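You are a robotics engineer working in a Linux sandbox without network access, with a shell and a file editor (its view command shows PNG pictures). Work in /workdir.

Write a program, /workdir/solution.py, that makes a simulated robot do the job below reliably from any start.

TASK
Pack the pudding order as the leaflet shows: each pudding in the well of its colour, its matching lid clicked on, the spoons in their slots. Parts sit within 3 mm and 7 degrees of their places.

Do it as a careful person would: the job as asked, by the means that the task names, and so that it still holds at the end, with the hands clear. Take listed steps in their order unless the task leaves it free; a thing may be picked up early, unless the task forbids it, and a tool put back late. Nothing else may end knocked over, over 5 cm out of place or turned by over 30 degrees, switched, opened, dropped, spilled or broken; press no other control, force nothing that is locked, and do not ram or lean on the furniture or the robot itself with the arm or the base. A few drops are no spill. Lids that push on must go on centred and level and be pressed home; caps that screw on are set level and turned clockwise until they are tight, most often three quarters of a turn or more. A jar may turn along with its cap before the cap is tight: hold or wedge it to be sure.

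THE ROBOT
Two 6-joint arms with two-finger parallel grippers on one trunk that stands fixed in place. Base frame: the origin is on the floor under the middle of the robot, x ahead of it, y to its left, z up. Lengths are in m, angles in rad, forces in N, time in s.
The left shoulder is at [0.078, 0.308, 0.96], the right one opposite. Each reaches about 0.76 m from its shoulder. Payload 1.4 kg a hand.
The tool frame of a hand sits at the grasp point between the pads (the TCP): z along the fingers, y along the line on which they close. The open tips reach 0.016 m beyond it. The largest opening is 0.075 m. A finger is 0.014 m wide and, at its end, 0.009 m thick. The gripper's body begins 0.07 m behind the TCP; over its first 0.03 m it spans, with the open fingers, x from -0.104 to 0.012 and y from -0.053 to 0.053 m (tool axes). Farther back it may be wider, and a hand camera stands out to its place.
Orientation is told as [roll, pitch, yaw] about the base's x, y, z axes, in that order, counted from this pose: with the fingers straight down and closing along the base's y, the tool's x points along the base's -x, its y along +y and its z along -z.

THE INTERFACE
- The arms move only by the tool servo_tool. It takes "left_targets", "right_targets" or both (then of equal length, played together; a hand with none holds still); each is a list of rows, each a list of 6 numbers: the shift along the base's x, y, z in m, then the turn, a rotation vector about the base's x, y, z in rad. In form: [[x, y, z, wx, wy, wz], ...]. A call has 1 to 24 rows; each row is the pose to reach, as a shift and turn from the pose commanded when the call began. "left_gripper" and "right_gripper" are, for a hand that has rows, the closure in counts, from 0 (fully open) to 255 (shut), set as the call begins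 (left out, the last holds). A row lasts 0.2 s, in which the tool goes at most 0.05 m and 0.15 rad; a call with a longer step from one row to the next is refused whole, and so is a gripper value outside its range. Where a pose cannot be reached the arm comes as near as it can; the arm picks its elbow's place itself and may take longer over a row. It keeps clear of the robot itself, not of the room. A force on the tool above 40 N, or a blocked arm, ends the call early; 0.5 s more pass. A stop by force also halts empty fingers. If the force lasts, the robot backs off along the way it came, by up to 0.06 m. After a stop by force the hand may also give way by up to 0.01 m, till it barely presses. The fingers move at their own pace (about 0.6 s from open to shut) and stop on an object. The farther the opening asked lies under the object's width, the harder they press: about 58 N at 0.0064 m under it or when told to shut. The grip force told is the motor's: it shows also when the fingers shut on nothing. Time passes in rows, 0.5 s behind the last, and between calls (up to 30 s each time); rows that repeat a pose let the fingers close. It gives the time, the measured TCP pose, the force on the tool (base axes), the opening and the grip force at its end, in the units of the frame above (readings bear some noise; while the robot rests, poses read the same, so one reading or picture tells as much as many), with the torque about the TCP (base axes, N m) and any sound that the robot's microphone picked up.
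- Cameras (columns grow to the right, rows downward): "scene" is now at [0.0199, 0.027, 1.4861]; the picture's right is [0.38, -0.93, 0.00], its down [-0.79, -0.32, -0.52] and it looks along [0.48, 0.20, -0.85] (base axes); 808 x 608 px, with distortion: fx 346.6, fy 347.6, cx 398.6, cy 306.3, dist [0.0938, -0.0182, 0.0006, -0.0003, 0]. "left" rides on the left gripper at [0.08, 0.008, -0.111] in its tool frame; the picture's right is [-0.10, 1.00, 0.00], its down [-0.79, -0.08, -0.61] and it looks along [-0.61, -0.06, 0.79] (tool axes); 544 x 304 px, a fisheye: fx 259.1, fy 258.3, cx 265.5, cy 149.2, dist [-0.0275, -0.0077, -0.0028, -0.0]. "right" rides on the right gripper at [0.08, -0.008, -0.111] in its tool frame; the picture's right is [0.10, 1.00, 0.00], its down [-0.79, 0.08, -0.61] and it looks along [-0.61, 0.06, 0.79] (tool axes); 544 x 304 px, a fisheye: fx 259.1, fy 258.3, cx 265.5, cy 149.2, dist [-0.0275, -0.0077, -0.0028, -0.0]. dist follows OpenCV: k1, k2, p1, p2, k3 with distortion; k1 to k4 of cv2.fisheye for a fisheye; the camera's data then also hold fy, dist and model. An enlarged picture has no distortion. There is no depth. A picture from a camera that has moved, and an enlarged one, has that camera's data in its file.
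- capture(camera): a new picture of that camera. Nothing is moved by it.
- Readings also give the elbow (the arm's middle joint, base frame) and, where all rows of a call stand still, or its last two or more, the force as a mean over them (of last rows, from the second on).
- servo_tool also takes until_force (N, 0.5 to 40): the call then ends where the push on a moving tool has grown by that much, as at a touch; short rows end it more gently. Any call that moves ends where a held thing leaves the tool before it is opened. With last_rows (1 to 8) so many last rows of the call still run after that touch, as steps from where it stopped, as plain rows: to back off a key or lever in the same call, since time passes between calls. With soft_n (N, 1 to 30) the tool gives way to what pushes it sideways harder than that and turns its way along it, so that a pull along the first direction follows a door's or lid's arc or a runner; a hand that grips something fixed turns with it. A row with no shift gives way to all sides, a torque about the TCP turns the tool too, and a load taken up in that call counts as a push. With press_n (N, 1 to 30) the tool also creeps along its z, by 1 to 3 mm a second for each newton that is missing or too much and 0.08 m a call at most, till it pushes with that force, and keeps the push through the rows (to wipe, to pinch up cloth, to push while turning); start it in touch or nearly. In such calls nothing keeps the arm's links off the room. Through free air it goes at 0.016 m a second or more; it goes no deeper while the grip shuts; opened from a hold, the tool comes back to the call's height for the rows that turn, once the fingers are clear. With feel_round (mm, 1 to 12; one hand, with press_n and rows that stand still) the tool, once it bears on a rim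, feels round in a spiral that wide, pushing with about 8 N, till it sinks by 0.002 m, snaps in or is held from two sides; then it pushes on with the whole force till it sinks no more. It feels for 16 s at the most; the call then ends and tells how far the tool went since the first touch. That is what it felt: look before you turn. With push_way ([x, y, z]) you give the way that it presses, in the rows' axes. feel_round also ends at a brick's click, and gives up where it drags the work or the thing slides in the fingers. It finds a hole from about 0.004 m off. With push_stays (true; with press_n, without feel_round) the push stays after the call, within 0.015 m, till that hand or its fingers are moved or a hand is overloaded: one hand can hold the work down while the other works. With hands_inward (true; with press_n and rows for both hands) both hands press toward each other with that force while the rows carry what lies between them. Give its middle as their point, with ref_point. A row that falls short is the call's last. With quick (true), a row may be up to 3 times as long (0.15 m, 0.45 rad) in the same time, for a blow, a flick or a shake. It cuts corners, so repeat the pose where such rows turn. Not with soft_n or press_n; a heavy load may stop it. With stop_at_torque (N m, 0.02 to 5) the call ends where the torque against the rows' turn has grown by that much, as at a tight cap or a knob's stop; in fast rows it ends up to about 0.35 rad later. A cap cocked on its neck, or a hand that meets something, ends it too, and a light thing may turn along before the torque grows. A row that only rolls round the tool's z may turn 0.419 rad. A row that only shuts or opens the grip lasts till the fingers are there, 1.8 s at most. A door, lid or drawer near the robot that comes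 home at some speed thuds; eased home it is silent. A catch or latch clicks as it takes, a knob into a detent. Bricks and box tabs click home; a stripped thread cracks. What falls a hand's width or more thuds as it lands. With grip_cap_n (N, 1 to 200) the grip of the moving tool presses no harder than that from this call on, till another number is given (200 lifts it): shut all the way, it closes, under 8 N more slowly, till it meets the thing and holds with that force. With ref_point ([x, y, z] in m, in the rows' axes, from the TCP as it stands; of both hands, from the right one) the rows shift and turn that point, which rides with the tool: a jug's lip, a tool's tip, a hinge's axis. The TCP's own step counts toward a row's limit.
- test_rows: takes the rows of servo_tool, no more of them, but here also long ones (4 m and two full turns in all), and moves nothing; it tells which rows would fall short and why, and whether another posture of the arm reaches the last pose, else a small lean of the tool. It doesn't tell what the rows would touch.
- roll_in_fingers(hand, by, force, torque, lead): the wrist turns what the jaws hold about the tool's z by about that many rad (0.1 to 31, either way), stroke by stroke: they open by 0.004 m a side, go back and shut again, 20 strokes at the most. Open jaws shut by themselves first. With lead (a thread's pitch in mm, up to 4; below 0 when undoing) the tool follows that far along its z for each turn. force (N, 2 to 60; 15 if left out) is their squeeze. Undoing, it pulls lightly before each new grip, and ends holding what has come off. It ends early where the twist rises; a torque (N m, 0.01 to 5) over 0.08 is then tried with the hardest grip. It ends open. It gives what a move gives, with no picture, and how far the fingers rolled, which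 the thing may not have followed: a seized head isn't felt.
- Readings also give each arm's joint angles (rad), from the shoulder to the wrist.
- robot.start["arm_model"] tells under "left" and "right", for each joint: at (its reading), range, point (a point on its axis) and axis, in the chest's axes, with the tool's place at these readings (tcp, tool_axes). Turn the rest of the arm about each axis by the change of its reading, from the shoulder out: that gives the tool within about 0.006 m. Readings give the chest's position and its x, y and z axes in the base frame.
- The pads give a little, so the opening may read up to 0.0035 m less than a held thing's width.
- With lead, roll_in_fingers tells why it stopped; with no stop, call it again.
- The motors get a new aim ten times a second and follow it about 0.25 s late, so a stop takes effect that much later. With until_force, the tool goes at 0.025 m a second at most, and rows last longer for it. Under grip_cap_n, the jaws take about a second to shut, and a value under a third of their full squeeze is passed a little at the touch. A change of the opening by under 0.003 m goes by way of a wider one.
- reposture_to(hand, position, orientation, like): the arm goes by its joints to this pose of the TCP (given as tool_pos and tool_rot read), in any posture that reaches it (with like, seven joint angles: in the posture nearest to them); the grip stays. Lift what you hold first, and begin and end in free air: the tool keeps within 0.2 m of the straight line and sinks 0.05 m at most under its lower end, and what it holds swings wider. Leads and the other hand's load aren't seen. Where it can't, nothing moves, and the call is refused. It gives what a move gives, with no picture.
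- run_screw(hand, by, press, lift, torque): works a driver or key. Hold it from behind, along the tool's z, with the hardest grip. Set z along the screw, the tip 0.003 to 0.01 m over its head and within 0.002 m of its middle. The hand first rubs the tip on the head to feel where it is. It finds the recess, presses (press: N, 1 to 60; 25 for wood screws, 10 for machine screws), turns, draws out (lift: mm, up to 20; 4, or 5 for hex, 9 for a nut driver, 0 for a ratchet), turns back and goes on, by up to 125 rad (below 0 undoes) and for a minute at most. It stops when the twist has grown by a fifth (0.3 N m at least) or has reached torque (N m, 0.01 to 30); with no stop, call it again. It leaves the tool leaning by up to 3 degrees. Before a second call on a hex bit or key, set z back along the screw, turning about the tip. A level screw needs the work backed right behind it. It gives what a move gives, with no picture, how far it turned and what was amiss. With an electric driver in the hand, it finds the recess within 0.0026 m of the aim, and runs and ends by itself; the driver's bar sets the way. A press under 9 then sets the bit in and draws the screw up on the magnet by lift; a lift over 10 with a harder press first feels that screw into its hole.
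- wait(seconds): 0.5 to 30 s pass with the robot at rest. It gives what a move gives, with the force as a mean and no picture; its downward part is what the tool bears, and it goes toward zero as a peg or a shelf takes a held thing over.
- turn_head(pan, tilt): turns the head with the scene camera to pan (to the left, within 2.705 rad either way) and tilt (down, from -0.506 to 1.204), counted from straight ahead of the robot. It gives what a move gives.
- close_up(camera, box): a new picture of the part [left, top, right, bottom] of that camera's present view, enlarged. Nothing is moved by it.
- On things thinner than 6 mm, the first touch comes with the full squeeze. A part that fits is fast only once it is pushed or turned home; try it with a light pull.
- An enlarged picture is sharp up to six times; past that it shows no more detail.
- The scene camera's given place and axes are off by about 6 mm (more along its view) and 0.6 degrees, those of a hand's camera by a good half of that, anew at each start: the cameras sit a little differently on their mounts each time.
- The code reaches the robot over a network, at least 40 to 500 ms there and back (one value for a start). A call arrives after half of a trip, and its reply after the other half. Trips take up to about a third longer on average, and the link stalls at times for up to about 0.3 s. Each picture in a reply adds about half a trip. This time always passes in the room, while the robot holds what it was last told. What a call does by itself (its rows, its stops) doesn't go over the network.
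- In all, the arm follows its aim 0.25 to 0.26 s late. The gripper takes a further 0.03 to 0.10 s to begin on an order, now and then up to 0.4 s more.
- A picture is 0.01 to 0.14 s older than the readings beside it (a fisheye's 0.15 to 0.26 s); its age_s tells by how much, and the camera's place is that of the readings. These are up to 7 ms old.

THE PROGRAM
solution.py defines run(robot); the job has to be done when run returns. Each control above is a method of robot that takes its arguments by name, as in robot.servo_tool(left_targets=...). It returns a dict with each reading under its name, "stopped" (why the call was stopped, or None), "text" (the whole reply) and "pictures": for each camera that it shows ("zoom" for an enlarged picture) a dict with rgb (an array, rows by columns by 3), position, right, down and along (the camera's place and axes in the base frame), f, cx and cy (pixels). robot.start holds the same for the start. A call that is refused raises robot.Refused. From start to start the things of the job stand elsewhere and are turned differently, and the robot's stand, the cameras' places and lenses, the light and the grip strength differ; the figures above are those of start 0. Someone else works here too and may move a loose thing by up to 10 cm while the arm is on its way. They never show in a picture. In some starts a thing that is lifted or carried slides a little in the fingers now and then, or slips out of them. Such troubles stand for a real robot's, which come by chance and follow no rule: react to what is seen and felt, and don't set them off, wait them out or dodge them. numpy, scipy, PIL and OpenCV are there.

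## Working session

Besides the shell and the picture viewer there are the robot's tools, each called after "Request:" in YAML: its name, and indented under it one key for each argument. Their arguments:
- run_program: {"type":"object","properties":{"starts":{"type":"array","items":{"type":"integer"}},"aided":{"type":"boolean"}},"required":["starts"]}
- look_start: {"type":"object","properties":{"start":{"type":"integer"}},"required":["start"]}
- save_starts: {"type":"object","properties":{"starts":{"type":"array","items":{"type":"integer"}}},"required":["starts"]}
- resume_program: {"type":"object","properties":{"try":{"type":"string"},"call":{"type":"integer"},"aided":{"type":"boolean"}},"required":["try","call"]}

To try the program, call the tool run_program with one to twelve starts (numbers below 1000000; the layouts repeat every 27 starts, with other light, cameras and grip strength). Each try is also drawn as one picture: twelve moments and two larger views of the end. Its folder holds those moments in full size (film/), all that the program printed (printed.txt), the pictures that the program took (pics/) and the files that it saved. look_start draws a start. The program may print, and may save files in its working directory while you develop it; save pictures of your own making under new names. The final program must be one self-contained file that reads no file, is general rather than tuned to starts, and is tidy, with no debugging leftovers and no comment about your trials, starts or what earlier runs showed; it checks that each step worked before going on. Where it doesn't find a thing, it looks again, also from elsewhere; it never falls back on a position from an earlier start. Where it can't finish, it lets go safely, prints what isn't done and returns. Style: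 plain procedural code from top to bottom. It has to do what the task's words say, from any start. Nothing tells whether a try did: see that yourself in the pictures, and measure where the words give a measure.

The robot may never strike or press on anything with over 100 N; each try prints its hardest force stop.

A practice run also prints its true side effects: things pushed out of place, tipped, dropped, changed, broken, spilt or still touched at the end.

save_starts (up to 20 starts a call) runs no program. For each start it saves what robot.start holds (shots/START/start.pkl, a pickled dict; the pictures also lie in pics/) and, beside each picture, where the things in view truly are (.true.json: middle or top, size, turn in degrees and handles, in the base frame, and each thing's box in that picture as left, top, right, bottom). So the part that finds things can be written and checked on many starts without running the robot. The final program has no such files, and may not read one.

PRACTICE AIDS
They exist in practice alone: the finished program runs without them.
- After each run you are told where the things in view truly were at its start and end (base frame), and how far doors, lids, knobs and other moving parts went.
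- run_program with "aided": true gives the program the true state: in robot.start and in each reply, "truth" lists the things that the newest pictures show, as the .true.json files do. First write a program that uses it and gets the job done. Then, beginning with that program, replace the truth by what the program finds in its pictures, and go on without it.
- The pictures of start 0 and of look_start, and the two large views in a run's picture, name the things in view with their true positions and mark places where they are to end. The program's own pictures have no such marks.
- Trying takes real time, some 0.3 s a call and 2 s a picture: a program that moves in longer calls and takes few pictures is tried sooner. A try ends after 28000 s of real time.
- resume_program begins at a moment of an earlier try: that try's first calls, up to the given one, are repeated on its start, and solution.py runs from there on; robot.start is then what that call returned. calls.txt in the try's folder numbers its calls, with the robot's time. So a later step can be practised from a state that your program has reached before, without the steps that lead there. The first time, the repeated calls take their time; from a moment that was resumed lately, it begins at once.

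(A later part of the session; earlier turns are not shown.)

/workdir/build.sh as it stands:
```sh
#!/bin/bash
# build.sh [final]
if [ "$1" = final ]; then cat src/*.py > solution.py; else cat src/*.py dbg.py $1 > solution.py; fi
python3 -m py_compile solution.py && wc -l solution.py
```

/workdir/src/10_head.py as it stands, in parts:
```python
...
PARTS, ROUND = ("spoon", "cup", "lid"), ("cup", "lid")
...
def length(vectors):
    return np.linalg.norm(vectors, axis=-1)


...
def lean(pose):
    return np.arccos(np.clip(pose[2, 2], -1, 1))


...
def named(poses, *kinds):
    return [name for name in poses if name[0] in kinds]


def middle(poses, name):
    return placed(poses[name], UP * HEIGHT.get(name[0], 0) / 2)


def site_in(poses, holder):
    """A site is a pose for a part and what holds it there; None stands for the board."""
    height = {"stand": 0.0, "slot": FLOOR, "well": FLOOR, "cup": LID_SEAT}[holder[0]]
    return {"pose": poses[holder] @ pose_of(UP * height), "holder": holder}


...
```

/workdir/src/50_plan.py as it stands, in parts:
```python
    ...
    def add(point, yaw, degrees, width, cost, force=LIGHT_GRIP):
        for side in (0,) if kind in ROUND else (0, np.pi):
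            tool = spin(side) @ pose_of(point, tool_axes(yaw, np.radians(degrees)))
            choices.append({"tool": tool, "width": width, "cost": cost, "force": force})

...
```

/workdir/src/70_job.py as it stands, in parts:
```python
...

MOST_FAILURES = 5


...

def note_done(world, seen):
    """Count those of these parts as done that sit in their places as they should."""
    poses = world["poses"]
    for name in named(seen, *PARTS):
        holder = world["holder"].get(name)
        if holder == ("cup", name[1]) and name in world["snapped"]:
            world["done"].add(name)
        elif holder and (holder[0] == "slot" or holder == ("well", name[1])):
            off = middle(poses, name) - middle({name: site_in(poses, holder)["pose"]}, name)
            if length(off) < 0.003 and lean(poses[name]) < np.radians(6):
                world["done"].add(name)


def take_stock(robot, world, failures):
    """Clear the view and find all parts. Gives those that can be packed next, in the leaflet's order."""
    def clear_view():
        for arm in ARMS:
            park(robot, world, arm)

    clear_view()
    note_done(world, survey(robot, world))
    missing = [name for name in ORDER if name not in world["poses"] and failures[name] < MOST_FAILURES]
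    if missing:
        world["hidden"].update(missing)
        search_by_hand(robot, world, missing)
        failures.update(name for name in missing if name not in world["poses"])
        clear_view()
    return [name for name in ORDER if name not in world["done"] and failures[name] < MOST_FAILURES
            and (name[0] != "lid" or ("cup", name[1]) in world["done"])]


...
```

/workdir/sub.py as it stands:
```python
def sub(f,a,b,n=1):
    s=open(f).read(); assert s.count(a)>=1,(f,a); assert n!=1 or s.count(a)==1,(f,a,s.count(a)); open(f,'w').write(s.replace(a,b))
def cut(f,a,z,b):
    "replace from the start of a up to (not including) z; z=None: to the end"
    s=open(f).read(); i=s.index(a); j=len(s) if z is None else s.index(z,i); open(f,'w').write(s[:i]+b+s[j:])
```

```bash
cd /workdir; export OMP_NUM_THREADS=1 OPENBLAS_NUM_THREADS=1; cat tmp/sp_end.py; python3 tmp/sp_end.py 033 034; ls runs | tail -30; ls runs/034_start140
```

```text
import sys; sys.path.insert(0,'.')
from dev import *
import re
for d in sorted(sum([glob.glob(f'runs/{a}*') for a in sys.argv[1:]],[])):
    F=pickle.load(open(d+'/fits.pkl','rb')); S=[r for r in F if len(r['views'])==2 and r['views'][0]['camera'][1]=='scene']
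    o=[]
    for k in range(4):
        n=('spoon',k); h=S[-1]['holder'].get(n); seq=[]
        for r in S:
            if r['holder'].get(n)==h and n in r['out']:
                P=r['out']; seq.append(1000*(seen_from(P[h],middle(P,n))-[0,0,FLOOR+0.0475]))
        seq=np.array(seq); o.append(f"s{h[1]} {seq[0][:2].round(1).tolist()}>{seq[-1].round(1).tolist()} sd{seq[:,:2].std(0).max():.1f}")
    print(d[5:],' | '.join(o).replace(', ',','))
033_start111 s0 [0.7,0.4]>[0.9,0.6,0.1] sd0.1 | s2 [0.2,-0.6]>[0.5,-0.4,0.0] sd0.1 | s3 [-1.4,-0.7]>[-1.3,-0.6,0.0] sd0.1 | s1 [0.7,0.2]>[0.2,0.4,-0.2] sd0.2
033_start115 s3 [-0.0,-0.3]>[2.6,-0.9,0.4] sd1.2 | s2 [0.8,0.9]>[1.2,0.4,0.4] sd0.2 | s0 [-0.9,-0.6]>[0.7,-0.4,0.1] sd0.5 | s1 [-0.1,-0.4]>[0.4,-0.2,-0.0] sd0.2
033_start127 s1 [0.8,-0.0]>[1.1,0.2,0.1] sd0.1 | s0 [-1.6,-0.8]>[-1.5,-0.2,0.0] sd0.2 | s2 [0.5,-0.6]>[0.6,-0.5,0.1] sd0.1 | s3 [-1.4,-0.1]>[-1.6,0.3,-0.1] sd0.1
033_start128 s2 [2.4,-0.7]>[0.2,-0.9,0.1] sd0.5 | s0 [1.0,-0.5]>[0.0,-0.6,0.4] sd0.3 | s1 [0.3,-0.7]>[0.5,-0.6,0.1] sd0.1 | s3 [-1.0,-0.9]>[-1.4,-0.8,0.1] sd0.2
033_start129 s0 [-0.3,-1.2]>[0.8,-0.3,0.4] sd0.3 | s1 [0.4,-0.3]>[-0.1,-0.4,0.3] sd0.4 | s2 [0.6,-0.8]>[0.1,-0.2,0.5] sd0.3 | s3 [0.8,0.1]>[-0.0,0.4,0.4] sd0.4
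033_start130 s2 [0.0,-0.7]>[0.1,-0.4,0.3] sd0.1 | s1 [1.3,0.4]>[0.3,0.6,0.7] sd0.3 | s3 [0.5,0.3]>[0.9,0.6,0.3] sd0.1 | s0 [1.7,-0.7]>[1.5,-0.8,0.7] sd0.2
033_start131 s3 [-0.0,0.3]>[0.1,0.5,0.3] sd0.1 | s2 [-0.1,-0.2]>[0.1,0.0,0.2] sd0.1 | s0 [0.6,0.3]>[1.4,0.3,0.1] sd0.2 | s1 [0.3,0.2]>[0.7,0.1,0.2] sd0.2
033_start132 s2 [-1.3,-0.6]>[-1.3,-0.7,0.4] sd0.2 | s3 [-0.2,-0.7]>[0.4,-0.8,0.4] sd0.1 | s0 [-0.2,0.0]>[0.2,0.1,0.4] sd0.1 | s1 [1.6,0.4]>[0.6,0.3,0.3] sd0.4
033_start133 s2 [-1.4,-0.1]>[-0.7,-0.1,0.2] sd0.2 | s3 [-0.1,-0.2]>[0.4,-0.2,0.4] sd0.2 | s0 [-0.7,-0.2]>[1.1,-0.1,0.7] sd0.5 | s1 [0.0,0.6]>[0.8,0.7,0.3] sd0.2
033_start134 s3 [-0.2,0.0]>[0.6,-0.4,0.4] sd0.2 | s2 [-0.2,-0.6]>[0.7,-0.8,0.2] sd0.3 | s0 [-0.1,0.6]>[0.4,0.6,0.3] sd0.1 | s1 [0.7,0.4]>[1.2,0.3,0.4] sd0.2
033_start203 s3 [-1.3,0.4]>[-0.8,0.4,-0.3] sd0.1 | s2 [0.9,0.1]>[-1.3,0.1,-0.2] sd1.3 | s1 [-1.2,0.1]>[-1.3,0.3,-0.0] sd0.2 | s0 [-0.8,-0.3]>[0.4,-0.4,0.3] sd1.1
033_start228 s2 [0.7,-0.3]>[-0.1,-0.5,0.2] sd0.2 | s3 [0.1,0.2]>[0.1,0.5,0.1] sd0.2 | s1 [0.7,0.1]>[0.8,0.3,0.0] sd0.1 | s0 [0.6,-0.3]>[0.8,-0.2,0.1] sd0.1
034_start135 s0 [0.9,-0.8]>[1.2,-0.6,0.5] sd0.1 | s2 [-1.0,-0.4]>[-1.3,-0.7,0.2] sd0.2 | s3 [0.8,-0.0]>[1.1,-0.0,0.3] sd0.1 | s1 [0.8,0.2]>[1.5,0.4,0.1] sd0.2
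034_start136 s2 [1.0,-0.2]>[1.2,-0.4,0.7] sd0.1 | s0 [0.2,0.0]>[0.3,-0.0,0.3] sd0.1 | s1 [0.8,0.3]>[0.8,0.5,-0.2] sd0.2 | s3 [0.7,0.9]>[0.9,-0.8,0.2] sd0.7
034_start137 s2 [0.0,-0.6]>[0.7,-0.6,0.1] sd0.2 | s3 [-1.7,-0.6]>[-1.0,-0.8,0.3] sd0.2 | s0 [0.1,-0.0]>[0.4,0.0,0.4] sd0.1 | s1 [0.8,0.5]>[1.4,0.4,0.3] sd0.2
034_start139 s0 [0.6,-0.2]>[1.1,-0.2,0.3] sd0.1 | s2 [0.9,0.0]>[1.4,-0.1,0.1] sd0.1 | s3 [1.0,0.0]>[1.3,0.0,0.3] sd0.1 | s1 [0.8,0.2]>[0.7,0.2,0.2] sd0.1
034_start140 s2 [0.6,-0.2]>[1.3,-0.4,0.2] sd0.2 | s3 [0.3,0.1]>[1.1,-0.2,0.6] sd0.2 | s0 [0.1,0.6]>[0.4,0.6,0.3] sd0.1 | s1 [-0.1,-2.3]>[0.6,-2.3,0.3] sd0.2
034_start141 s1 [0.9,0.5]>[1.3,0.6,0.2] sd0.1 | s0 [0.8,0.2]>[1.1,0.3,0.2] sd0.1 | s2 [-1.2,0.1]>[-1.4,0.2,0.3] sd0.1 | s3 [1.7,-0.1]>[2.5,0.1,0.3] sd0.2
034_start143 s1 [0.1,-0.9]>[0.5,-0.3,0.4] sd0.2 | s2 [1.0,-0.4]>[1.1,-0.2,0.4] sd0.1 | s3 [0.8,-0.9]>[1.2,0.2,0.1] sd0.4 | s0 [0.5,-0.7]>[0.6,0.2,0.3] sd0.3
034_start144 s2 [1.7,-0.6]>[0.6,-0.6,0.9] sd0.5 | s3 [0.9,0.6]>[1.2,0.5,0.2] sd0.1 | s1 [-1.5,0.3]>[-1.3,0.2,0.4] sd0.1 | s0 [2.1,0.4]>[1.7,-0.1,0.7] sd0.2
034_start145 s0 [0.9,-0.3]>[0.7,-0.4,0.4] sd0.1 | s1 [-1.7,-0.4]>[-1.5,-0.7,0.5] sd0.1 | s2 [-0.3,0.7]>[0.4,0.3,0.3] sd0.2 | s3 [0.7,-0.2]>[0.7,-0.3,0.5] sd0.1
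034_start150 s0 [-1.0,-0.7]>[-1.6,-0.8,0.2] sd0.3 | s1 [-0.2,-0.0]>[0.5,-0.0,0.5] sd0.2 | s2 [1.6,0.5]>[0.8,0.4,0.4] sd0.3 | s3 [-0.4,-0.1]>[0.4,0.2,0.4] sd0.3
034_start151 s3 [0.8,0.3]>[1.3,0.3,0.4] sd0.1 | s2 [0.3,-0.7]>[0.2,-0.6,0.4] sd0.2 | s1 [0.8,0.2]>[1.2,0.1,0.3] sd0.1 | s0 [-1.8,-0.4]>[-1.2,-0.3,0.2] sd0.2
034_start153 s0 [-0.3,0.4]>[0.3,0.4,0.1] sd0.2 | s2 [-1.0,0.2]>[-1.1,0.4,0.1] sd0.1 | s3 [0.6,-0.3]>[0.8,0.0,0.3] sd0.1 | s1 [0.8,-0.7]>[0.7,-0.5,0.0] sd0.1
031_start124
031_start125
031_start176
031_start201
031_start203
032_start121
033_start111
033_start115
033_start127
033_start128
033_start129
033_start130
033_start131
033_start132
033_start133
033_start134
033_start203
033_start228
034_start135
034_start136
034_start137
034_start139
034_start140
034_start141
034_start143
034_start144
034_start145
034_start150
034_start151
034_start153
calls.txt
film
film.png
fits.pkl
pics
printed.txt
say.txt
solution.py
world.pkl
```

```bash
cd /workdir; cp -r src old/src_034; python3 - <<'E'
from sub import *
cut('src/70_job.py','def note_done(world, seen):','def take_stock(','''def note_done(world, seen):
    """Count those of these parts as done that sit well within the tolerance. A spoon has play in its slot, and
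    counts as done only as long as it does not lean beyond the tolerance."""
    poses = world["poses"]
    for name in named(seen, *PARTS):
        holder = world["holder"].get(name)
        if holder == ("cup", name[1]) and name in world["snapped"]:
            world["done"].add(name)
        elif holder and (holder[0] == "slot" or holder == ("well", name[1])):
            off = length(middle(poses, name) - middle({name: site_in(poses, holder)["pose"]}, name))
            if off < TOLERANCE - MEASURING_ERROR and lean(poses[name]) < np.radians(6):
                world["done"].add(name)
            elif off > TOLERANCE + MEASURING_ERROR and name[0] == "spoon":
                world["done"].discard(name)


''')
sub('src/70_job.py','MOST_FAILURES = 5\n','TOLERANCE, MEASURING_ERROR = 0.003, 0.0005\nMOST_FAILURES = 5\n')
E
grep -n -A18 "^def note_done" src/70_job.py; grep -h "SEAT cup" runs/03[34]*/say.txt | sed 's/.*\[\(.*\)\] \([0-9.]*\) \(.*\)/\1 \2 \3/' | tr -d , | awk '{d=sqrt($1*$1+$2*$2+$3*$3); print d,$4,$5}' | sort -n | tail -5; ./build.sh; cat runs/034_start140/printed.txt; df -h /workdir | tail -1
```

```text
246:def note_done(world, seen):
247-    """Count those of these parts as done that sit well within the tolerance. A spoon has play in its slot, and
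248-    counts as done only as long as it does not lean beyond the tolerance."""
249-    poses = world["poses"]
250-    for name in named(seen, *PARTS):
251-        holder = world["holder"].get(name)
252-        if holder == ("cup", name[1]) and name in world["snapped"]:
253-            world["done"].add(name)
254-        elif holder and (holder[0] == "slot" or holder == ("well", name[1])):
255-            off = length(middle(poses, name) - middle({name: site_in(poses, holder)["pose"]}, name))
256-            if off < TOLERANCE - MEASURING_ERROR and lean(poses[name]) < np.radians(6):
257-                world["done"].add(name)
258-            elif off > TOLERANCE + MEASURING_ERROR and name[0] == "spoon":
259-                world["done"].discard(name)
260-
261-
262-def take_stock(robot, world, failures):
263-    """Clear the view and find all parts. Gives those that can be packed next, in the leaflet's order."""
264-    def clear_view():
1.2083 0.5 True
1.22066 0.3 True
1.23693 0.4 True
1.24097 0.3 True
1.253 0.2 True
1739 solution.py
lid mango - the fingers did not close on it
The order is packed.
/dev/vda        252G  3.0G   79G   4% /
```

Request:
run_program:
  starts: [230,255,246,236,244,249,250,252,234,235,282,257]

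```text
start 230: the program ran to its end; ended at 901 s after 408 calls; force stops 0; side effects: none; picture: runs/035_start230/film.png
truly, at the start (base frame, m): matcha pudding middle [0.478, 0.123, 0.778], turned -78.0 degrees; mango pudding middle [0.71, -0.103, 0.778], turned -108.0 degrees; berry pudding middle [0.783, 0.062, 0.778], turned -107.0 degrees; cocoa pudding middle [0.617, 0.205, 0.778], turned 133.0 degrees; birch spoon middle [0.714, -0.007, 0.795], turned -135.0 degrees; birch spoon middle [0.672, -0.049, 0.795], turned -135.0 degrees; birch spoon middle [0.417, -0.304, 0.795], turned -135.0 degrees; birch spoon middle [0.375, -0.346, 0.795], turned -135.0 degrees; green pudding lid middle [0.286, -0.355, 0.755], turned 176.0 degrees; yellow pudding lid middle [0.53, 0.031, 0.755], turned -127.0 degrees; pink pudding lid middle [0.543, -0.278, 0.755], turned -39.0 degrees; brown pudding lid middle [0.202, -0.23, 0.755], turned -135.0 degrees; pulp carrier middle [0.453, -0.085, 0.764], turned -135.0 degrees; pudding board middle [0.491, -0.124, 0.758], turned -135.0 degrees
truly, at the end (base frame, m): matcha pudding middle [0.469, -0.066, 0.782], turned -95.0 degrees; mango pudding middle [0.404, -0.131, 0.782], turned -112.0 degrees; berry pudding middle [0.406, -0.003, 0.782], turned -130.0 degrees; cocoa pudding middle [0.342, -0.069, 0.782], turned 94.0 degrees; birch spoon middle [0.437, -0.185, 0.799], turned -135.0 degrees; birch spoon middle [0.464, -0.155, 0.799], turned -135.0 degrees; birch spoon middle [0.493, -0.126, 0.799], turned -135.0 degrees; birch spoon middle [0.522, -0.1, 0.799], turned -135.0 degrees; green pudding lid middle [0.469, -0.066, 0.812], turned -33.0 degrees; yellow pudding lid middle [0.404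, -0.131, 0.812], turned 176.0 degrees; pink pudding lid middle [0.406, -0.003, 0.812], turned 14.0 degrees; brown pudding lid middle [0.342, -0.069, 0.812], turned -144.0 degrees
The order is packed.

start 255: the program ran to its end; ended at 1097 s after 505 calls; force stops 0; side effects: none; picture: runs/035_start255/film.png
truly, at the start (base frame, m): matcha pudding middle [0.553, 0.28, 0.778], turned 136.0 degrees; mango pudding middle [0.658, -0.041, 0.778], turned 36.0 degrees; berry pudding middle [0.764, 0.29, 0.778], turned -155.0 degrees; cocoa pudding middle [0.581, -0.107, 0.778], turned -2.0 degrees; birch spoon middle [0.785, 0.134, 0.795], turned -135.0 degrees; birch spoon middle [0.742, 0.092, 0.795], turned -135.0 degrees; birch spoon middle [0.488, -0.163, 0.795], turned -135.0 degrees; birch spoon middle [0.445, -0.205, 0.795], turned -135.0 degrees; green pudding lid middle [0.504, -0.216, 0.755], turned -45.0 degrees; yellow pudding lid middle [0.357, -0.163, 0.755], turned -40.0 degrees; pink pudding lid middle [0.424, -0.05, 0.755], turned -31.0 degrees; brown pudding lid middle [0.272, -0.088, 0.755], turned -135.0 degrees; pulp carrier middle [0.523, 0.057, 0.764], turned -135.0 degrees; pudding board middle [0.562, 0.018, 0.758], turned -135.0 degrees
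truly, at the end (base frame, m): matcha pudding middle [0.553, 0.076, 0.782], turned 110.0 degrees; mango pudding middle [0.486, 0.015, 0.782], turned -45.0 degrees; berry pudding middle [0.495, 0.141, 0.782], turned 168.0 degrees; cocoa pudding middle [0.427, 0.08, 0.782], turned 5.0 degrees; birch spoon middle [0.559, -0.052, 0.749], turned 126.0 degrees; birch spoon middle [0.606, 0.04, 0.799], turned -137.0 degrees; birch spoon middle [0.545, -0.012, 0.799], turned -138.0 degrees; birch spoon middle [0.516, -0.039, 0.799], turned -138.0 degrees; green pudding lid middle [0.553, 0.076, 0.812], turned -21.0 degrees; yellow pudding lid middle [0.486, 0.015, 0.812], turned -32.0 degrees; pink pudding lid middle [0.495, 0.141, 0.812], turned 67.0 degrees; brown pudding lid middle [0.427, 0.08, 0.812], turned -107.0 degrees
spoon 2 - the left arm was stopped: stopped in row 1 (left hand): the held thing left the tool; the commanded pose is now the measured one
spoon 2 - it is not found
spoon 2 - it is not found
Not packed: spoon 2

start 246: the program ran to its end; ended at 1331 s after 619 calls; force stops 0; side effects: none; picture: runs/035_start246/film.png
truly, at the start (base frame, m): matcha pudding middle [0.534, 0.173, 0.778], turned -135.0 degrees; mango pudding middle [0.776, 0.122, 0.778], turned -46.0 degrees; berry pudding middle [0.587, 0.287, 0.778], turned -77.0 degrees; cocoa pudding middle [0.639, 0.147, 0.778], turned 117.0 degrees; birch spoon middle [0.714, 0.064, 0.795], turned -135.0 degrees; birch spoon middle [0.672, 0.021, 0.795], turned -135.0 degrees; birch spoon middle [0.417, -0.233, 0.795], turned -135.0 degrees; birch spoon middle [0.375, -0.276, 0.795], turned -135.0 degrees; green pudding lid middle [0.332, -0.172, 0.755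], turned -73.0 degrees; yellow pudding lid middle [0.533, -0.21, 0.755], turned 67.0 degrees; pink pudding lid middle [0.371, -0.365, 0.755], turned -147.0 degrees; brown pudding lid middle [0.297, -0.318, 0.755], turned -33.0 degrees; pulp carrier middle [0.453, -0.014, 0.764], turned -135.0 degrees; pudding board middle [0.491, -0.053, 0.758], turned -135.0 degrees
truly, at the end (base frame, m): matcha pudding middle [0.502, 0.006, 0.782], turned -153.0 degrees; mango pudding middle [0.436, -0.059, 0.782], turned -60.0 degrees; berry pudding middle [0.438, 0.067, 0.782], turned -107.0 degrees; cocoa pudding middle [0.374, 0.001, 0.782], turned 75.0 degrees; birch spoon middle [0.69, 0.063, 0.749], turned 30.0 degrees; birch spoon middle [0.554, -0.026, 0.799], turned -134.0 degrees; birch spoon middle [0.499, -0.084, 0.799], turned -134.0 degrees; birch spoon middle [0.471, -0.113, 0.799], turned -133.0 degrees; green pudding lid middle [0.502, 0.006, 0.812], turned -47.0 degrees; yellow pudding lid middle [0.436, -0.059, 0.812], turned 149.0 degrees; pink pudding lid middle [0.438, 0.067, 0.812], turned -62.0 degrees; brown pudding lid middle [0.374, 0.001, 0.812], turned 44.0 degrees
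spoon 3 - it goes neither into its place nor back
spoon 3 - it is not where it was seen
spoon 3 - it is not found
Not packed: spoon 3

start 236: the program ran to its end; ended at 704 s after 371 calls; force stops 0; side effects: none; picture: runs/035_start236/film.png
truly, at the start (base frame, m): matcha pudding middle [0.494, 0.12, 0.778], turned -67.0 degrees; mango pudding middle [0.759, 0.021, 0.778], turned 119.0 degrees; berry pudding middle [0.666, -0.085, 0.778], turned -3.0 degrees; cocoa pudding middle [0.557, 0.202, 0.778], turned 106.0 degrees; birch spoon middle [0.679, 0.028, 0.795], turned -135.0 degrees; birch spoon middle [0.636, -0.014, 0.795], turned -135.0 degrees; birch spoon middle [0.382, -0.269, 0.795], turned -135.0 degrees; birch spoon middle [0.339, -0.311, 0.795], turned -135.0 degrees; green pudding lid middle [0.281, -0.263, 0.755], turned 55.0 degrees; yellow pudding lid middle [0.454, -0.249, 0.755], turned -56.0 degrees; pink pudding lid middle [0.559, -0.147, 0.755], turned 120.0 degrees; brown pudding lid middle [0.368, -0.206, 0.755], turned 120.0 degrees; pulp carrier middle [0.417, -0.049, 0.764], turned -135.0 degrees; pudding board middle [0.456, -0.088, 0.758], turned -135.0 degrees; pudding order leaflet middle [0.719, -0.345, 0.873], turned -125.0 degrees; slim battery pack middle [0.488, -0.375, 1.353], turned -135.0 degrees
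truly, at the end (base frame, m): matcha pudding middle [0.47, -0.034, 0.782], turned -84.0 degrees; mango pudding middle [0.404, -0.099, 0.782], turned 167.0 degrees; berry pudding middle [0.408, 0.029, 0.782], turned -10.0 degrees; cocoa pudding middle [0.343, -0.038, 0.782], turned 67.0 degrees; birch spoon middle [0.438, -0.153, 0.799], turned -134.0 degrees; birch spoon middle [0.467, -0.125, 0.799], turned -135.0 degrees; birch spoon middle [0.524, -0.069, 0.799], turned -135.0 degrees; birch spoon middle [0.496, -0.098, 0.799], turned -135.0 degrees; green pudding lid middle [0.47, -0.034, 0.812], turned 110.0 degrees; yellow pudding lid middle [0.404, -0.099, 0.812], turned -78.0 degrees; pink pudding lid middle [0.408, 0.029, 0.812], turned -168.0 degrees; brown pudding lid middle [0.343, -0.038, 0.812], turned 147.0 degrees
The order is packed.

start 244: the program ran to its end; ended at 706 s after 356 calls; force stops 0; side effects: none; picture: runs/035_start244/film.png
truly, at the start (base frame, m): matcha pudding middle [0.522, 0.15, 0.778], turned -52.0 degrees; mango pudding middle [0.645, 0.146, 0.778], turned 149.0 degrees; berry pudding middle [0.564, 0.287, 0.778], turned -152.0 degrees; cocoa pudding middle [0.675, -0.103, 0.778], turned -43.0 degrees; birch spoon middle [0.679, 0.028, 0.795], turned -135.0 degrees; birch spoon middle [0.636, -0.014, 0.795], turned -135.0 degrees; birch spoon middle [0.382, -0.269, 0.795], turned -135.0 degrees; birch spoon middle [0.339, -0.311, 0.795], turned -135.0 degrees; green pudding lid middle [0.251, -0.319, 0.755], turned -64.0 degrees; yellow pudding lid middle [0.281, -0.156, 0.755], turned 123.0 degrees; pink pudding lid middle [0.485, -0.279, 0.755], turned 64.0 degrees; brown pudding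 lid middle [0.342, -0.235, 0.755], turned 49.0 degrees; pulp carrier middle [0.417, -0.049, 0.764], turned -135.0 degrees; pudding board middle [0.456, -0.088, 0.758], turned -135.0 degrees; pudding order leaflet middle [0.684, -0.379, 0.873], turned -125.0 degrees
truly, at the end (base frame, m): matcha pudding middle [0.47, -0.034, 0.782], turned -69.0 degrees; mango pudding middle [0.404, -0.099, 0.782], turned 115.0 degrees; berry pudding middle [0.408, 0.027, 0.782], turned 171.0 degrees; cocoa pudding middle [0.343, -0.037, 0.782], turned -18.0 degrees; birch spoon middle [0.438, -0.154, 0.799], turned -134.0 degrees; birch spoon middle [0.467, -0.125, 0.799], turned -135.0 degrees; birch spoon middle [0.522, -0.067, 0.799], turned -135.0 degrees; birch spoon middle [0.495, -0.097, 0.799], turned -135.0 degrees; green pudding lid middle [0.47, -0.034, 0.812], turned -39.0 degrees; yellow pudding lid middle [0.404, -0.099, 0.812], turned 138.0 degrees; pink pudding lid middle [0.408, 0.027, 0.812], turned 120.0 degrees; brown pudding lid middle [0.343, -0.037, 0.812], turned 140.0 degrees
cup matcha - the left arm was stopped: stopped in row 8 (left hand): the held thing left the tool; the commanded pose is now the measured one
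The order is packed.

start 249: the program ran to its end; ended at 796 s after 344 calls; force stops 0; side effects: none; picture: runs/035_start249/film.png
truly, at the start (base frame, m): matcha pudding middle [0.534, 0.073, 0.778], turned 136.0 degrees; mango pudding middle [0.643, 0.255, 0.778], turned -44.0 degrees; berry pudding middle [0.692, 0.071, 0.778], turned -115.0 degrees; cocoa pudding middle [0.522, 0.174, 0.778], turned 6.0 degrees; birch spoon middle [0.714, -0.007, 0.795], turned -135.0 degrees; birch spoon middle [0.672, -0.049, 0.795], turned -135.0 degrees; birch spoon middle [0.417, -0.304, 0.795], turned -135.0 degrees; birch spoon middle [0.375, -0.346, 0.795], turned -135.0 degrees; green pudding lid middle [0.426, -0.419, 0.755], turned -112.0 degrees; yellow pudding lid middle [0.523, -0.281, 0.755], turned 128.0 degrees; pink pudding lid middle [0.366, -0.269, 0.755], turned -23.0 degrees; brown pudding lid middle [0.202, -0.23, 0.755], turned -135.0 degrees; pulp carrier middle [0.453, -0.085, 0.764], turned -135.0 degrees; pudding board middle [0.491, -0.124, 0.758], turned -135.0 degrees
truly, at the end (base frame, m): matcha pudding middle [0.505, -0.071, 0.782], turned 122.0 degrees; mango pudding middle [0.44, -0.135, 0.782], turned -88.0 degrees; berry pudding middle [0.444, -0.008, 0.782], turned -134.0 degrees; cocoa pudding middle [0.378, -0.074, 0.782], turned -28.0 degrees; birch spoon middle [0.531, -0.132, 0.799], turned -135.0 degrees; birch spoon middle [0.56, -0.104, 0.799], turned -134.0 degrees; birch spoon middle [0.503, -0.16, 0.799], turned -134.0 degrees; birch spoon middle [0.474, -0.188, 0.799], turned -134.0 degrees; green pudding lid middle [0.505, -0.071, 0.812], turned -172.0 degrees; yellow pudding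 lid middle [0.44, -0.135, 0.812], turned 89.0 degrees; pink pudding lid middle [0.444, -0.008, 0.812], turned 54.0 degrees; brown pudding lid middle [0.378, -0.074, 0.812], turned -4.0 degrees
The order is packed.

start 250: the program ran to its end; ended at 759 s after 350 calls; force stops 0; side effects: none; picture: runs/035_start250/film.png
truly, at the start (base frame, m): matcha pudding middle [0.73, -0.075, 0.778], turned -63.0 degrees; mango pudding middle [0.681, 0.112, 0.778], turned 14.0 degrees; berry pudding middle [0.581, 0.144, 0.778], turned 138.0 degrees; cocoa pudding middle [0.424, 0.072, 0.778], turned -12.0 degrees; birch spoon middle [0.679, -0.042, 0.795], turned -135.0 degrees; birch spoon middle [0.636, -0.085, 0.795], turned -135.0 degrees; birch spoon middle [0.382, -0.339, 0.795], turned -135.0 degrees; birch spoon middle [0.339, -0.382, 0.795], turned -135.0 degrees; green pudding lid middle [0.394, -0.446, 0.755], turned -89.0 degrees; yellow pudding lid middle [0.519, -0.232, 0.755], turned -133.0 degrees; pink pudding lid middle [0.631, -0.186, 0.755], turned -171.0 degrees; brown pudding lid middle [0.26, -0.408, 0.755], turned 168.0 degrees; pulp carrier middle [0.417, -0.12, 0.764], turned -135.0 degrees; pudding board middle [0.456, -0.159, 0.758], turned -135.0 degrees; pudding order leaflet middle [0.726, -0.357, 0.873], turned -136.0 degrees
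truly, at the end (base frame, m): matcha pudding middle [0.467, -0.107, 0.782], turned -57.0 degrees; mango pudding middle [0.403, -0.172, 0.782], turned -54.0 degrees; berry pudding middle [0.406, -0.044, 0.782], turned 110.0 degrees; cocoa pudding middle [0.341, -0.11, 0.782], turned -36.0 degrees; birch spoon middle [0.435, -0.224, 0.799], turned -135.0 degrees; birch spoon middle [0.466, -0.197, 0.799], turned -135.0 degrees; birch spoon middle [0.521, -0.141, 0.799], turned -135.0 degrees; birch spoon middle [0.492, -0.168, 0.799], turned -135.0 degrees; green pudding lid middle [0.467, -0.107, 0.812], turned -145.0 degrees; yellow pudding lid middle [0.403, -0.172, 0.812], turned -17.0 degrees; pink pudding lid middle [0.406, -0.044, 0.812], turned -161.0 degrees; brown pudding lid middle [0.341, -0.11, 0.812], turned -130.0 degrees
The order is packed.

start 252: the program ran to its end; ended at 850 s after 345 calls; force stops 0; side effects: none; picture: runs/035_start252/film.png
truly, at the start (base frame, m): matcha pudding middle [0.599, 0.218, 0.778], turned 109.0 degrees; mango pudding middle [0.605, 0.062, 0.778], turned 80.0 degrees; berry pudding middle [0.442, 0.122, 0.778], turned -109.0 degrees; cocoa pudding middle [0.67, -0.086, 0.778], turned -114.0 degrees; birch spoon middle [0.643, -0.007, 0.795], turned -135.0 degrees; birch spoon middle [0.601, -0.049, 0.795], turned -135.0 degrees; birch spoon middle [0.346, -0.304, 0.795], turned -135.0 degrees; birch spoon middle [0.304, -0.346, 0.795], turned -135.0 degrees; green pudding lid middle [0.246, -0.277, 0.755], turned 144.0 degrees; yellow pudding lid middle [0.481, -0.238, 0.755], turned -110.0 degrees; pink pudding lid middle [0.245, -0.403, 0.755], turned -152.0 degrees; brown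 pudding lid middle [0.36, -0.424, 0.755], turned 63.0 degrees; pulp carrier middle [0.382, -0.085, 0.764], turned -135.0 degrees; pudding board middle [0.421, -0.124, 0.758], turned -135.0 degrees; pudding order leaflet middle [0.669, -0.349, 0.873], turned -137.0 degrees
truly, at the end (base frame, m): matcha pudding middle [0.435, -0.07, 0.782], turned 71.0 degrees; mango pudding middle [0.37, -0.135, 0.782], turned 49.0 degrees; berry pudding middle [0.373, -0.008, 0.782], turned -129.0 degrees; cocoa pudding middle [0.307, -0.072, 0.782], turned -90.0 degrees; birch spoon middle [0.432, -0.16, 0.799], turned -135.0 degrees; birch spoon middle [0.405, -0.188, 0.8], turned -135.0 degrees; birch spoon middle [0.458, -0.131, 0.799], turned -135.0 degrees; birch spoon middle [0.488, -0.104, 0.799], turned -135.0 degrees; green pudding lid middle [0.435, -0.07, 0.812], turned 170.0 degrees; yellow pudding lid middle [0.37, -0.135, 0.812], turned -150.0 degrees; pink pudding lid middle [0.373, -0.008, 0.812], turned -22.0 degrees; brown pudding lid middle [0.307, -0.072, 0.812], turned 174.0 degrees
spoon 1 - it is not seen to sit right
The order is packed.

start 234: the program ran to its end; ended at 797 s after 372 calls; force stops 0; side effects: none; picture: runs/035_start234/film.png
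truly, at the start (base frame, m): matcha pudding middle [0.498, 0.161, 0.778], turned 96.0 degrees; mango pudding middle [0.653, -0.078, 0.778], turned 168.0 degrees; berry pudding middle [0.755, 0.191, 0.778], turned -41.0 degrees; cocoa pudding middle [0.622, 0.227, 0.778], turned -152.0 degrees; birch spoon middle [0.714, 0.064, 0.795], turned -135.0 degrees; birch spoon middle [0.672, 0.021, 0.795], turned -135.0 degrees; birch spoon middle [0.417, -0.233, 0.795], turned -135.0 degrees; birch spoon middle [0.375, -0.276, 0.795], turned -135.0 degrees; green pudding lid middle [0.358, -0.129, 0.755], turned -102.0 degrees; yellow pudding lid middle [0.265, -0.095, 0.755], turned -135.0 degrees; pink pudding lid middle [0.548, -0.179, 0.755], turned 107.0 degrees; brown pudding lid middle [0.294, -0.351, 0.755], turned 94.0 degrees; pulp carrier middle [0.453, -0.014, 0.764], turned -135.0 degrees; pudding board middle [0.491, -0.053, 0.758], turned -135.0 degrees
truly, at the end (base frame, m): matcha pudding middle [0.504, 0.001, 0.782], turned 65.0 degrees; mango pudding middle [0.441, -0.064, 0.782], turned 136.0 degrees; berry pudding middle [0.442, 0.063, 0.782], turned -63.0 degrees; cocoa pudding middle [0.379, -0.002, 0.782], turned 175.0 degrees; birch spoon middle [0.529, -0.06, 0.799], turned -135.0 degrees; birch spoon middle [0.559, -0.033, 0.799], turned -134.0 degrees; birch spoon middle [0.501, -0.088, 0.799], turned -135.0 degrees; birch spoon middle [0.474, -0.118, 0.799], turned -134.0 degrees; green pudding lid middle [0.504, 0.001, 0.812], turned -142.0 degrees; yellow pudding lid middle [0.441, -0.064, 0.812], turned -116.0 degrees; pink pudding lid middle [0.442, 0.063, 0.812], turned 117.0 degrees; brown pudding lid middle [0.379, -0.002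, 0.812], turned 179.0 degrees
cup cocoa - the left arm was stopped: stopped in row 8 (left hand): the held thing left the tool; the commanded pose is now the measured one
The order is packed.

start 235: the program ran to its end; ended at 768 s after 350 calls; force stops 0; side effects: none; picture: runs/035_start235/film.png
truly, at the start (base frame, m): matcha pudding middle [0.613, 0.073, 0.778], turned -2.0 degrees; mango pudding middle [0.701, -0.073, 0.778], turned 117.0 degrees; berry pudding middle [0.574, 0.206, 0.778], turned -17.0 degrees; cocoa pudding middle [0.538, -0.21, 0.778], turned -42.0 degrees; birch spoon middle [0.714, 0.064, 0.795], turned -135.0 degrees; birch spoon middle [0.672, 0.021, 0.795], turned -135.0 degrees; birch spoon middle [0.417, -0.233, 0.795], turned -135.0 degrees; birch spoon middle [0.375, -0.276, 0.795], turned -135.0 degrees; green pudding lid middle [0.301, -0.071, 0.755], turned 97.0 degrees; yellow pudding lid middle [0.353, -0.163, 0.755], turned 177.0 degrees; pink pudding lid middle [0.466, -0.26, 0.755], turned 36.0 degrees; brown pudding lid middle [0.328, -0.339, 0.755], turned 41.0 degrees; pulp carrier middle [0.453, -0.014, 0.764], turned -135.0 degrees; pudding board middle [0.491, -0.053, 0.758], turned -135.0 degrees; pudding order leaflet middle [0.742, -0.331, 0.873], turned -128.0 degrees; slim battery pack middle [0.484, -0.378, 1.353], turned -135.0 degrees
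truly, at the end (base frame, m): matcha pudding middle [0.506, 0.0, 0.782], turned -13.0 degrees; mango pudding middle [0.441, -0.064, 0.782], turned 100.0 degrees; berry pudding middle [0.443, 0.063, 0.782], turned -39.0 degrees; cocoa pudding middle [0.378, -0.002, 0.782], turned -8.0 degrees; birch spoon middle [0.531, -0.062, 0.799], turned -135.0 degrees; birch spoon middle [0.559, -0.033, 0.799], turned -134.0 degrees; birch spoon middle [0.501, -0.088, 0.799], turned -135.0 degrees; birch spoon middle [0.472, -0.117, 0.799], turned -135.0 degrees; green pudding lid middle [0.506, 0.0, 0.812], turned 43.0 degrees; yellow pudding lid middle [0.441, -0.064, 0.812], turned 124.0 degrees; pink pudding lid middle [0.443, 0.063, 0.812], turned 75.0 degrees; brown pudding lid middle [0.378, -0.002, 0.812], turned 139.0 degrees
The order is packed.

start 282: the program ran to its end; ended at 921 s after 470 calls; force stops 0; side effects: none; picture: runs/035_start282/film.png
truly, at the start (base frame, m): matcha pudding middle [0.553, 0.28, 0.778], turned 136.0 degrees; mango pudding middle [0.658, -0.041, 0.778], turned 36.0 degrees; berry pudding middle [0.764, 0.29, 0.778], turned -155.0 degrees; cocoa pudding middle [0.581, -0.107, 0.778], turned -2.0 degrees; birch spoon middle [0.488, -0.163, 0.795], turned -135.0 degrees; birch spoon middle [0.445, -0.205, 0.795], turned -135.0 degrees; green pudding lid middle [0.504, -0.216, 0.755], turned -45.0 degrees; yellow pudding lid middle [0.357, -0.163, 0.755], turned -40.0 degrees; pink pudding lid middle [0.424, -0.05, 0.755], turned -31.0 degrees; brown pudding lid middle [0.272, -0.088, 0.755], turned -135.0 degrees; pulp carrier middle [0.523, 0.057, 0.764], turned -135.0 degrees; pudding board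 middle [0.562, 0.018, 0.758], turned -135.0 degrees; slim battery pack middle [0.516, -0.346, 1.353], turned -135.0 degrees
truly, at the end (base frame, m): matcha pudding middle [0.552, 0.075, 0.782], turned 95.0 degrees; mango pudding middle [0.483, 0.014, 0.782], turned -44.0 degrees; berry pudding middle [0.494, 0.14, 0.782], turned -147.0 degrees; cocoa pudding middle [0.425, 0.078, 0.782], turned 4.0 degrees; birch spoon middle [0.573, 0.011, 0.799], turned -138.0 degrees; birch spoon middle [0.602, 0.039, 0.799], turned -138.0 degrees; birch spoon middle [0.542, -0.015, 0.799], turned -138.0 degrees; birch spoon middle [0.513, -0.041, 0.799], turned -138.0 degrees; green pudding lid middle [0.552, 0.075, 0.812], turned 18.0 degrees; yellow pudding lid middle [0.483, 0.014, 0.812], turned -17.0 degrees; pink pudding lid middle [0.494, 0.14, 0.812], turned 67.0 degrees; brown pudding lid middle [0.425, 0.078, 0.812], turned -105.0 degrees
The order is packed.

start 257: the program ran to its end; ended at 1029 s after 441 calls; force stops 0; side effects: none; picture: runs/035_start257/film.png
truly, at the start (base frame, m): matcha pudding middle [0.478, 0.123, 0.778], turned -78.0 degrees; mango pudding middle [0.71, -0.103, 0.778], turned -108.0 degrees; berry pudding middle [0.783, 0.062, 0.778], turned -107.0 degrees; cocoa pudding middle [0.617, 0.204, 0.778], turned 133.0 degrees; birch spoon middle [0.714, -0.007, 0.795], turned -135.0 degrees; birch spoon middle [0.672, -0.049, 0.795], turned -135.0 degrees; birch spoon middle [0.417, -0.304, 0.795], turned -135.0 degrees; birch spoon middle [0.375, -0.346, 0.795], turned -135.0 degrees; green pudding lid middle [0.286, -0.355, 0.755], turned 176.0 degrees; yellow pudding lid middle [0.53, 0.03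, 0.755], turned -127.0 degrees; pink pudding lid middle [0.543, -0.279, 0.755], turned -39.0 degrees; brown pudding lid middle [0.202, -0.23, 0.755], turned -135.0 degrees; pulp carrier middle [0.453, -0.085, 0.764], turned -135.0 degrees; pudding board middle [0.491, -0.124, 0.758], turned -135.0 degrees
truly, at the end (base frame, m): matcha pudding middle [0.467, -0.065, 0.782], turned -126.0 degrees; mango pudding middle [0.402, -0.131, 0.782], turned -129.0 degrees; berry pudding middle [0.404, -0.004, 0.782], turned -129.0 degrees; cocoa pudding middle [0.34, -0.069, 0.782], turned 93.0 degrees; birch spoon middle [0.434, -0.183, 0.799], turned -135.0 degrees; birch spoon middle [0.463, -0.154, 0.799], turned -135.0 degrees; birch spoon middle [0.491, -0.128, 0.799], turned -135.0 degrees; birch spoon middle [0.52, -0.099, 0.799], turned -135.0 degrees; green pudding lid middle [0.467, -0.065, 0.812], turned -34.0 degrees; yellow pudding lid middle [0.402, -0.131, 0.812], turned 157.0 degrees; pink pudding lid middle [0.404, -0.004, 0.812], turned 15.0 degrees; brown pudding lid middle [0.34, -0.069, 0.812], turned -142.0 degrees
cup matcha - it is not where it was seen
The order is packed.
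```

```bash
cd /workdir; cat lg.sh; grep -n "PICK\|PUT\|RAISE\|FORGET\|SEAT" runs/035_start255/say.txt | cut -c1-200 | head -30; echo; grep -n "PICK\|PUT\|RAISE\|FORGET\|SEAT" runs/035_start246/say.txt | cut -c1-200 | head -30; echo;  grep -n "PICK\|PUT\|RAISE\|FORGET\|SEAT" runs/035_start252/say.txt | cut -c1-200 | head -16
```

```text
#!/bin/bash
# lg.sh run from to [width]
sed -n "$2,$3p" runs/$1*/say.txt | sed "s/, /,/g; s/np.float64//g; s/{'stops so far': [0-9]*}//; s/{'[a-z]* hand out of reach.*/OOR/; s/stopped in row.*/STOP/; s/'grip_cap_n'/cap/; s/'[a-z]*_gripper'/g/" | cut -c1-${4:-230}
21:[13 52]  SEAT spoon:2 stand:0 [0.0, -0.0, -0.0] 0.0 False
28:[22 99]  SEAT spoon:0 stand:2 [0.1, 0.0, 0.1] 0.4 False
32:[26 108] PICK spoon:0 r 30 0.003 spin 44.7 cost 0.1 stand:2 [480.2, -160.3, 748.2] real 487
41:[35 154] PUT spoon:0 r 30 0.003 spin 45.0 cost 0.0 slot:2
58:[56 186]  SEAT spoon:0 slot:2 [-1.0, 0.5, 0.2] 1.5 True
62:[60 195] PICK spoon:1 r 30 0.003 spin 44.4 cost 0.1 stand:3 [437.8, -202.5, 748.4] real 662
71:[69 224] PUT spoon:1 r 30 0.003 spin 44.9 cost 0.0 slot:3
96:[100 272]  SEAT spoon:1 slot:3 [-0.7, 1.6, -0.2] 2.5 True
100:[104 281] PICK spoon:3 l 70 0.022 spin -39.6 cost 0.1 stand:1 [734.3, 95.8, 748.0] real 893
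114:[118 328] PUT spoon:3 l 70 0.022 spin -40.3 cost 1.6 slot:0
131:[139 354]  SEAT spoon:3 slot:0 [0.6, 0.1, 0.3] 0.2 True
135:[143 364] PICK stand:2 r 0 0.0216 spin 135.1 cost 1.3 None [479.7, -160.1, 748.1] real 1066
169:[177 440]  SEAT spoon:2 stand:0 [0.2, 0.0, 0.2] 0.1 False
170:[179 440] FORGET lid:matcha
173:[179 440] PICK spoon:2 l 70 0.022 spin -40.4 cost 2.7 stand:0 [757.6, 134.6, 747.6] real 1249
192:[197 482] PUT spoon:2 l 70 0.022 spin -39.3 cost 6.7 slot:1
196:[202 494] RAISE the left arm was stopped: stopped in row 1 (left hand): the held thing left the tool; the commanded pose is now the measured one
199:[206 497] FORGET spoon:2
239:[261 597] RAISE it is not found
275:[312 680] RAISE it is not found
279:[314 680] PICK cup:matcha l 22 0.053 spin -0.9 cost 0.0 None [532.3, 292.9, 748.1] real 1640
287:[321 702] PUT cup:matcha l 22 0.053 spin -24.3 cost 0.0 well:matcha
298:[332 719]  SEAT cup:matcha well:matcha [0.6, 0.0, 0.3] 0.1 True
304:[336 727] PICK cup:mango r 50 0.053 spin 70.3 cost 0.3 None [621.8, -34.2, 747.5] real 1721
314:[346 756] PUT cup:mango r 50 0.053 spin -7.3 cost 0.3 well:mango
326:[360 778]  SEAT cup:mango well:mango [0.2, 0.5, 0.3] 0.2 True
332:[364 788] PICK cup:cocoa r 22 0.053 spin 37.9 cost 0.0 None [541.6, -96.5, 747.9] real 1834
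341:[372 813] PUT cup:cocoa r 22 0.053 spin 47.3 cost 0.0 well:cocoa
352:[383 831]  SEAT cup:cocoa well:cocoa [0.4, -0.6, 0.6] 0.2 True
358:[387 840] PICK cup:berry l 58 0.053 spin -0.8 cost 0.1 None [743.4, 291.4, 748.3] real 1917

21:[13 53]  SEAT spoon:0 stand:1 [0.1, 0.0, 0.2] 0.1 False
24:[16 62] PICK spoon:0 r 65 0.003 spin 44.4 cost 0.1 stand:1 [681.8, 23.2, 748.2] real 340
34:[26 114] PUT spoon:0 r 65 0.003 spin 44.8 cost 0.1 slot:0
48:[44 139]  SEAT spoon:0 slot:0 [-0.8, 1.6, 0.4] 2.6 True
52:[48 150] PICK spoon:2 r 10 0.003 spin 44.6 cost 0.1 stand:3 [383.2, -273.5, 748.2] real 541
61:[57 186] PUT spoon:2 r 10 0.003 spin 45.0 cost 0.0 slot:3
76:[76 213]  SEAT spoon:2 slot:3 [0.6, -0.1, 0.8] 0.4 True
79:[79 221] PICK spoon:1 r 20 0.003 spin 44.7 cost 0.1 stand:2 [425.7, -231.1, 748.1] real 683
88:[88 248] PUT spoon:1 r 20 0.003 spin 44.9 cost 0.0 slot:2
102:[106 274]  SEAT spoon:1 slot:2 [-0.7, 1.2, 0.6] 1.7 True
108:[114 306]  SEAT spoon:3 stand:0 [-0.1, -0.0, 0.4] 0.4 False
111:[117 315] PICK cup:cocoa l 32 0.053 spin -14.3 cost 0.0 None [648.9, 150.0, 748.0] real 903
124:[129 356] PUT cup:cocoa l 32 0.053 spin -77.9 cost 0.0 None
133:[137 371]  SEAT spoon:3 stand:0 [0.2, 0.2, 0.4] 0.3 False
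137:[141 381] PICK spoon:3 l 70 0.022 spin -45.9 cost 0.2 stand:0 [723.9, 66.3, 748.2] real 1026
150:[154 424] RAISE the left arm was stopped: stopped in row 3 (left hand): the arm was blocked; the commanded pose is now the measured one
157:[160 434] PUT spoon:3 l 70 0.022 spin -45.2 cost 0.0 stand:2
179:[201 508] RAISE it is not seen in the hand
181:[202 510] PUT spoon:3 l 70 0.022 spin -45.9 cost 0.2 stand:0
220:[256 593] RAISE it is not seen in the hand
230:[265 606] RAISE it goes neither into its place nor back
231:[265 606] FORGET spoon:3
270:[319 704] PICK spoon:3 r 30 0.003 spin 45.2 cost 0.1 slot:1 [536.8, -57.2, 752.7] real 1661
274:[324 713] FORGET spoon:3
275:[324 713] RAISE it is not where it was seen
314:[378 818] RAISE it is not found
349:[428 908] PICK cup:matcha l 22 0.053 spin -14.3 cost 0.0 None [541.4, 177.3, 748.0] real 1974
358:[436 925] PUT cup:matcha l 22 0.053 spin -33.1 cost 0.0 well:matcha
369:[447 943]  SEAT cup:matcha well:matcha [0.9, 0.3, 0.2] 0.3 True
375:[451 952] PICK cup:mango l 65 0.053 spin -13.4 cost 0.1 None [785.0, 127.0, 747.9] real 2040

21:[13 56]  SEAT spoon:0 stand:0 [0.0, -0.1, 0.1] 0.1 False
24:[16 65] PICK spoon:2 r 10 0.003 spin 44.3 cost 0.1 stand:2 [341.3, -307.4, 748.4] real 398
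33:[25 116] PUT spoon:2 r 10 0.003 spin 44.3 cost 0.0 slot:1
49:[45 147]  SEAT spoon:2 slot:1 [-1.1, 1.2, 0.3] 2.7 True
52:[48 155] PICK spoon:0 r 50 0.003 spin 44.1 cost 0.1 stand:0 [642.0, -13.4, 748.2] real 593
63:[59 198] PUT spoon:0 r 50 0.003 spin 44.5 cost 0.1 slot:2
77:[77 227]  SEAT spoon:0 slot:2 [0.6, 0.0, 0.5] 0.1 True
80:[80 236] PICK spoon:1 r 40 0.003 spin 45.1 cost 0.1 stand:1 [598.6, -54.5, 748.3] real 745
93:[93 273] PUT spoon:1 r 40 0.003 spin 44.6 cost 0.1 slot:3
109:[113 305] RAISE it is not seen to sit right
110:[113 305]  SEAT spoon:1 slot:3 [2.2, 1.1, 0.8] 3.2 False
113:[116 314] PICK spoon:3 r 10 0.003 spin 44.4 cost 0.1 stand:3 [298.4, -349.7, 748.6] real 884
122:[125 342] PUT spoon:3 r 10 0.003 spin 44.5 cost 0.0 slot:0
138:[145 374]  SEAT spoon:3 slot:0 [-0.1, 0.2, 0.4] 0.3 True
148:[158 414] PICK cup:matcha l 22 0.053 spin -9.1 cost 0.1 None [598.5, 213.9, 748.1] real 1064
157:[166 439] PUT cup:matcha l 22 0.053 spin -45.2 cost 0.0 well:matcha
```

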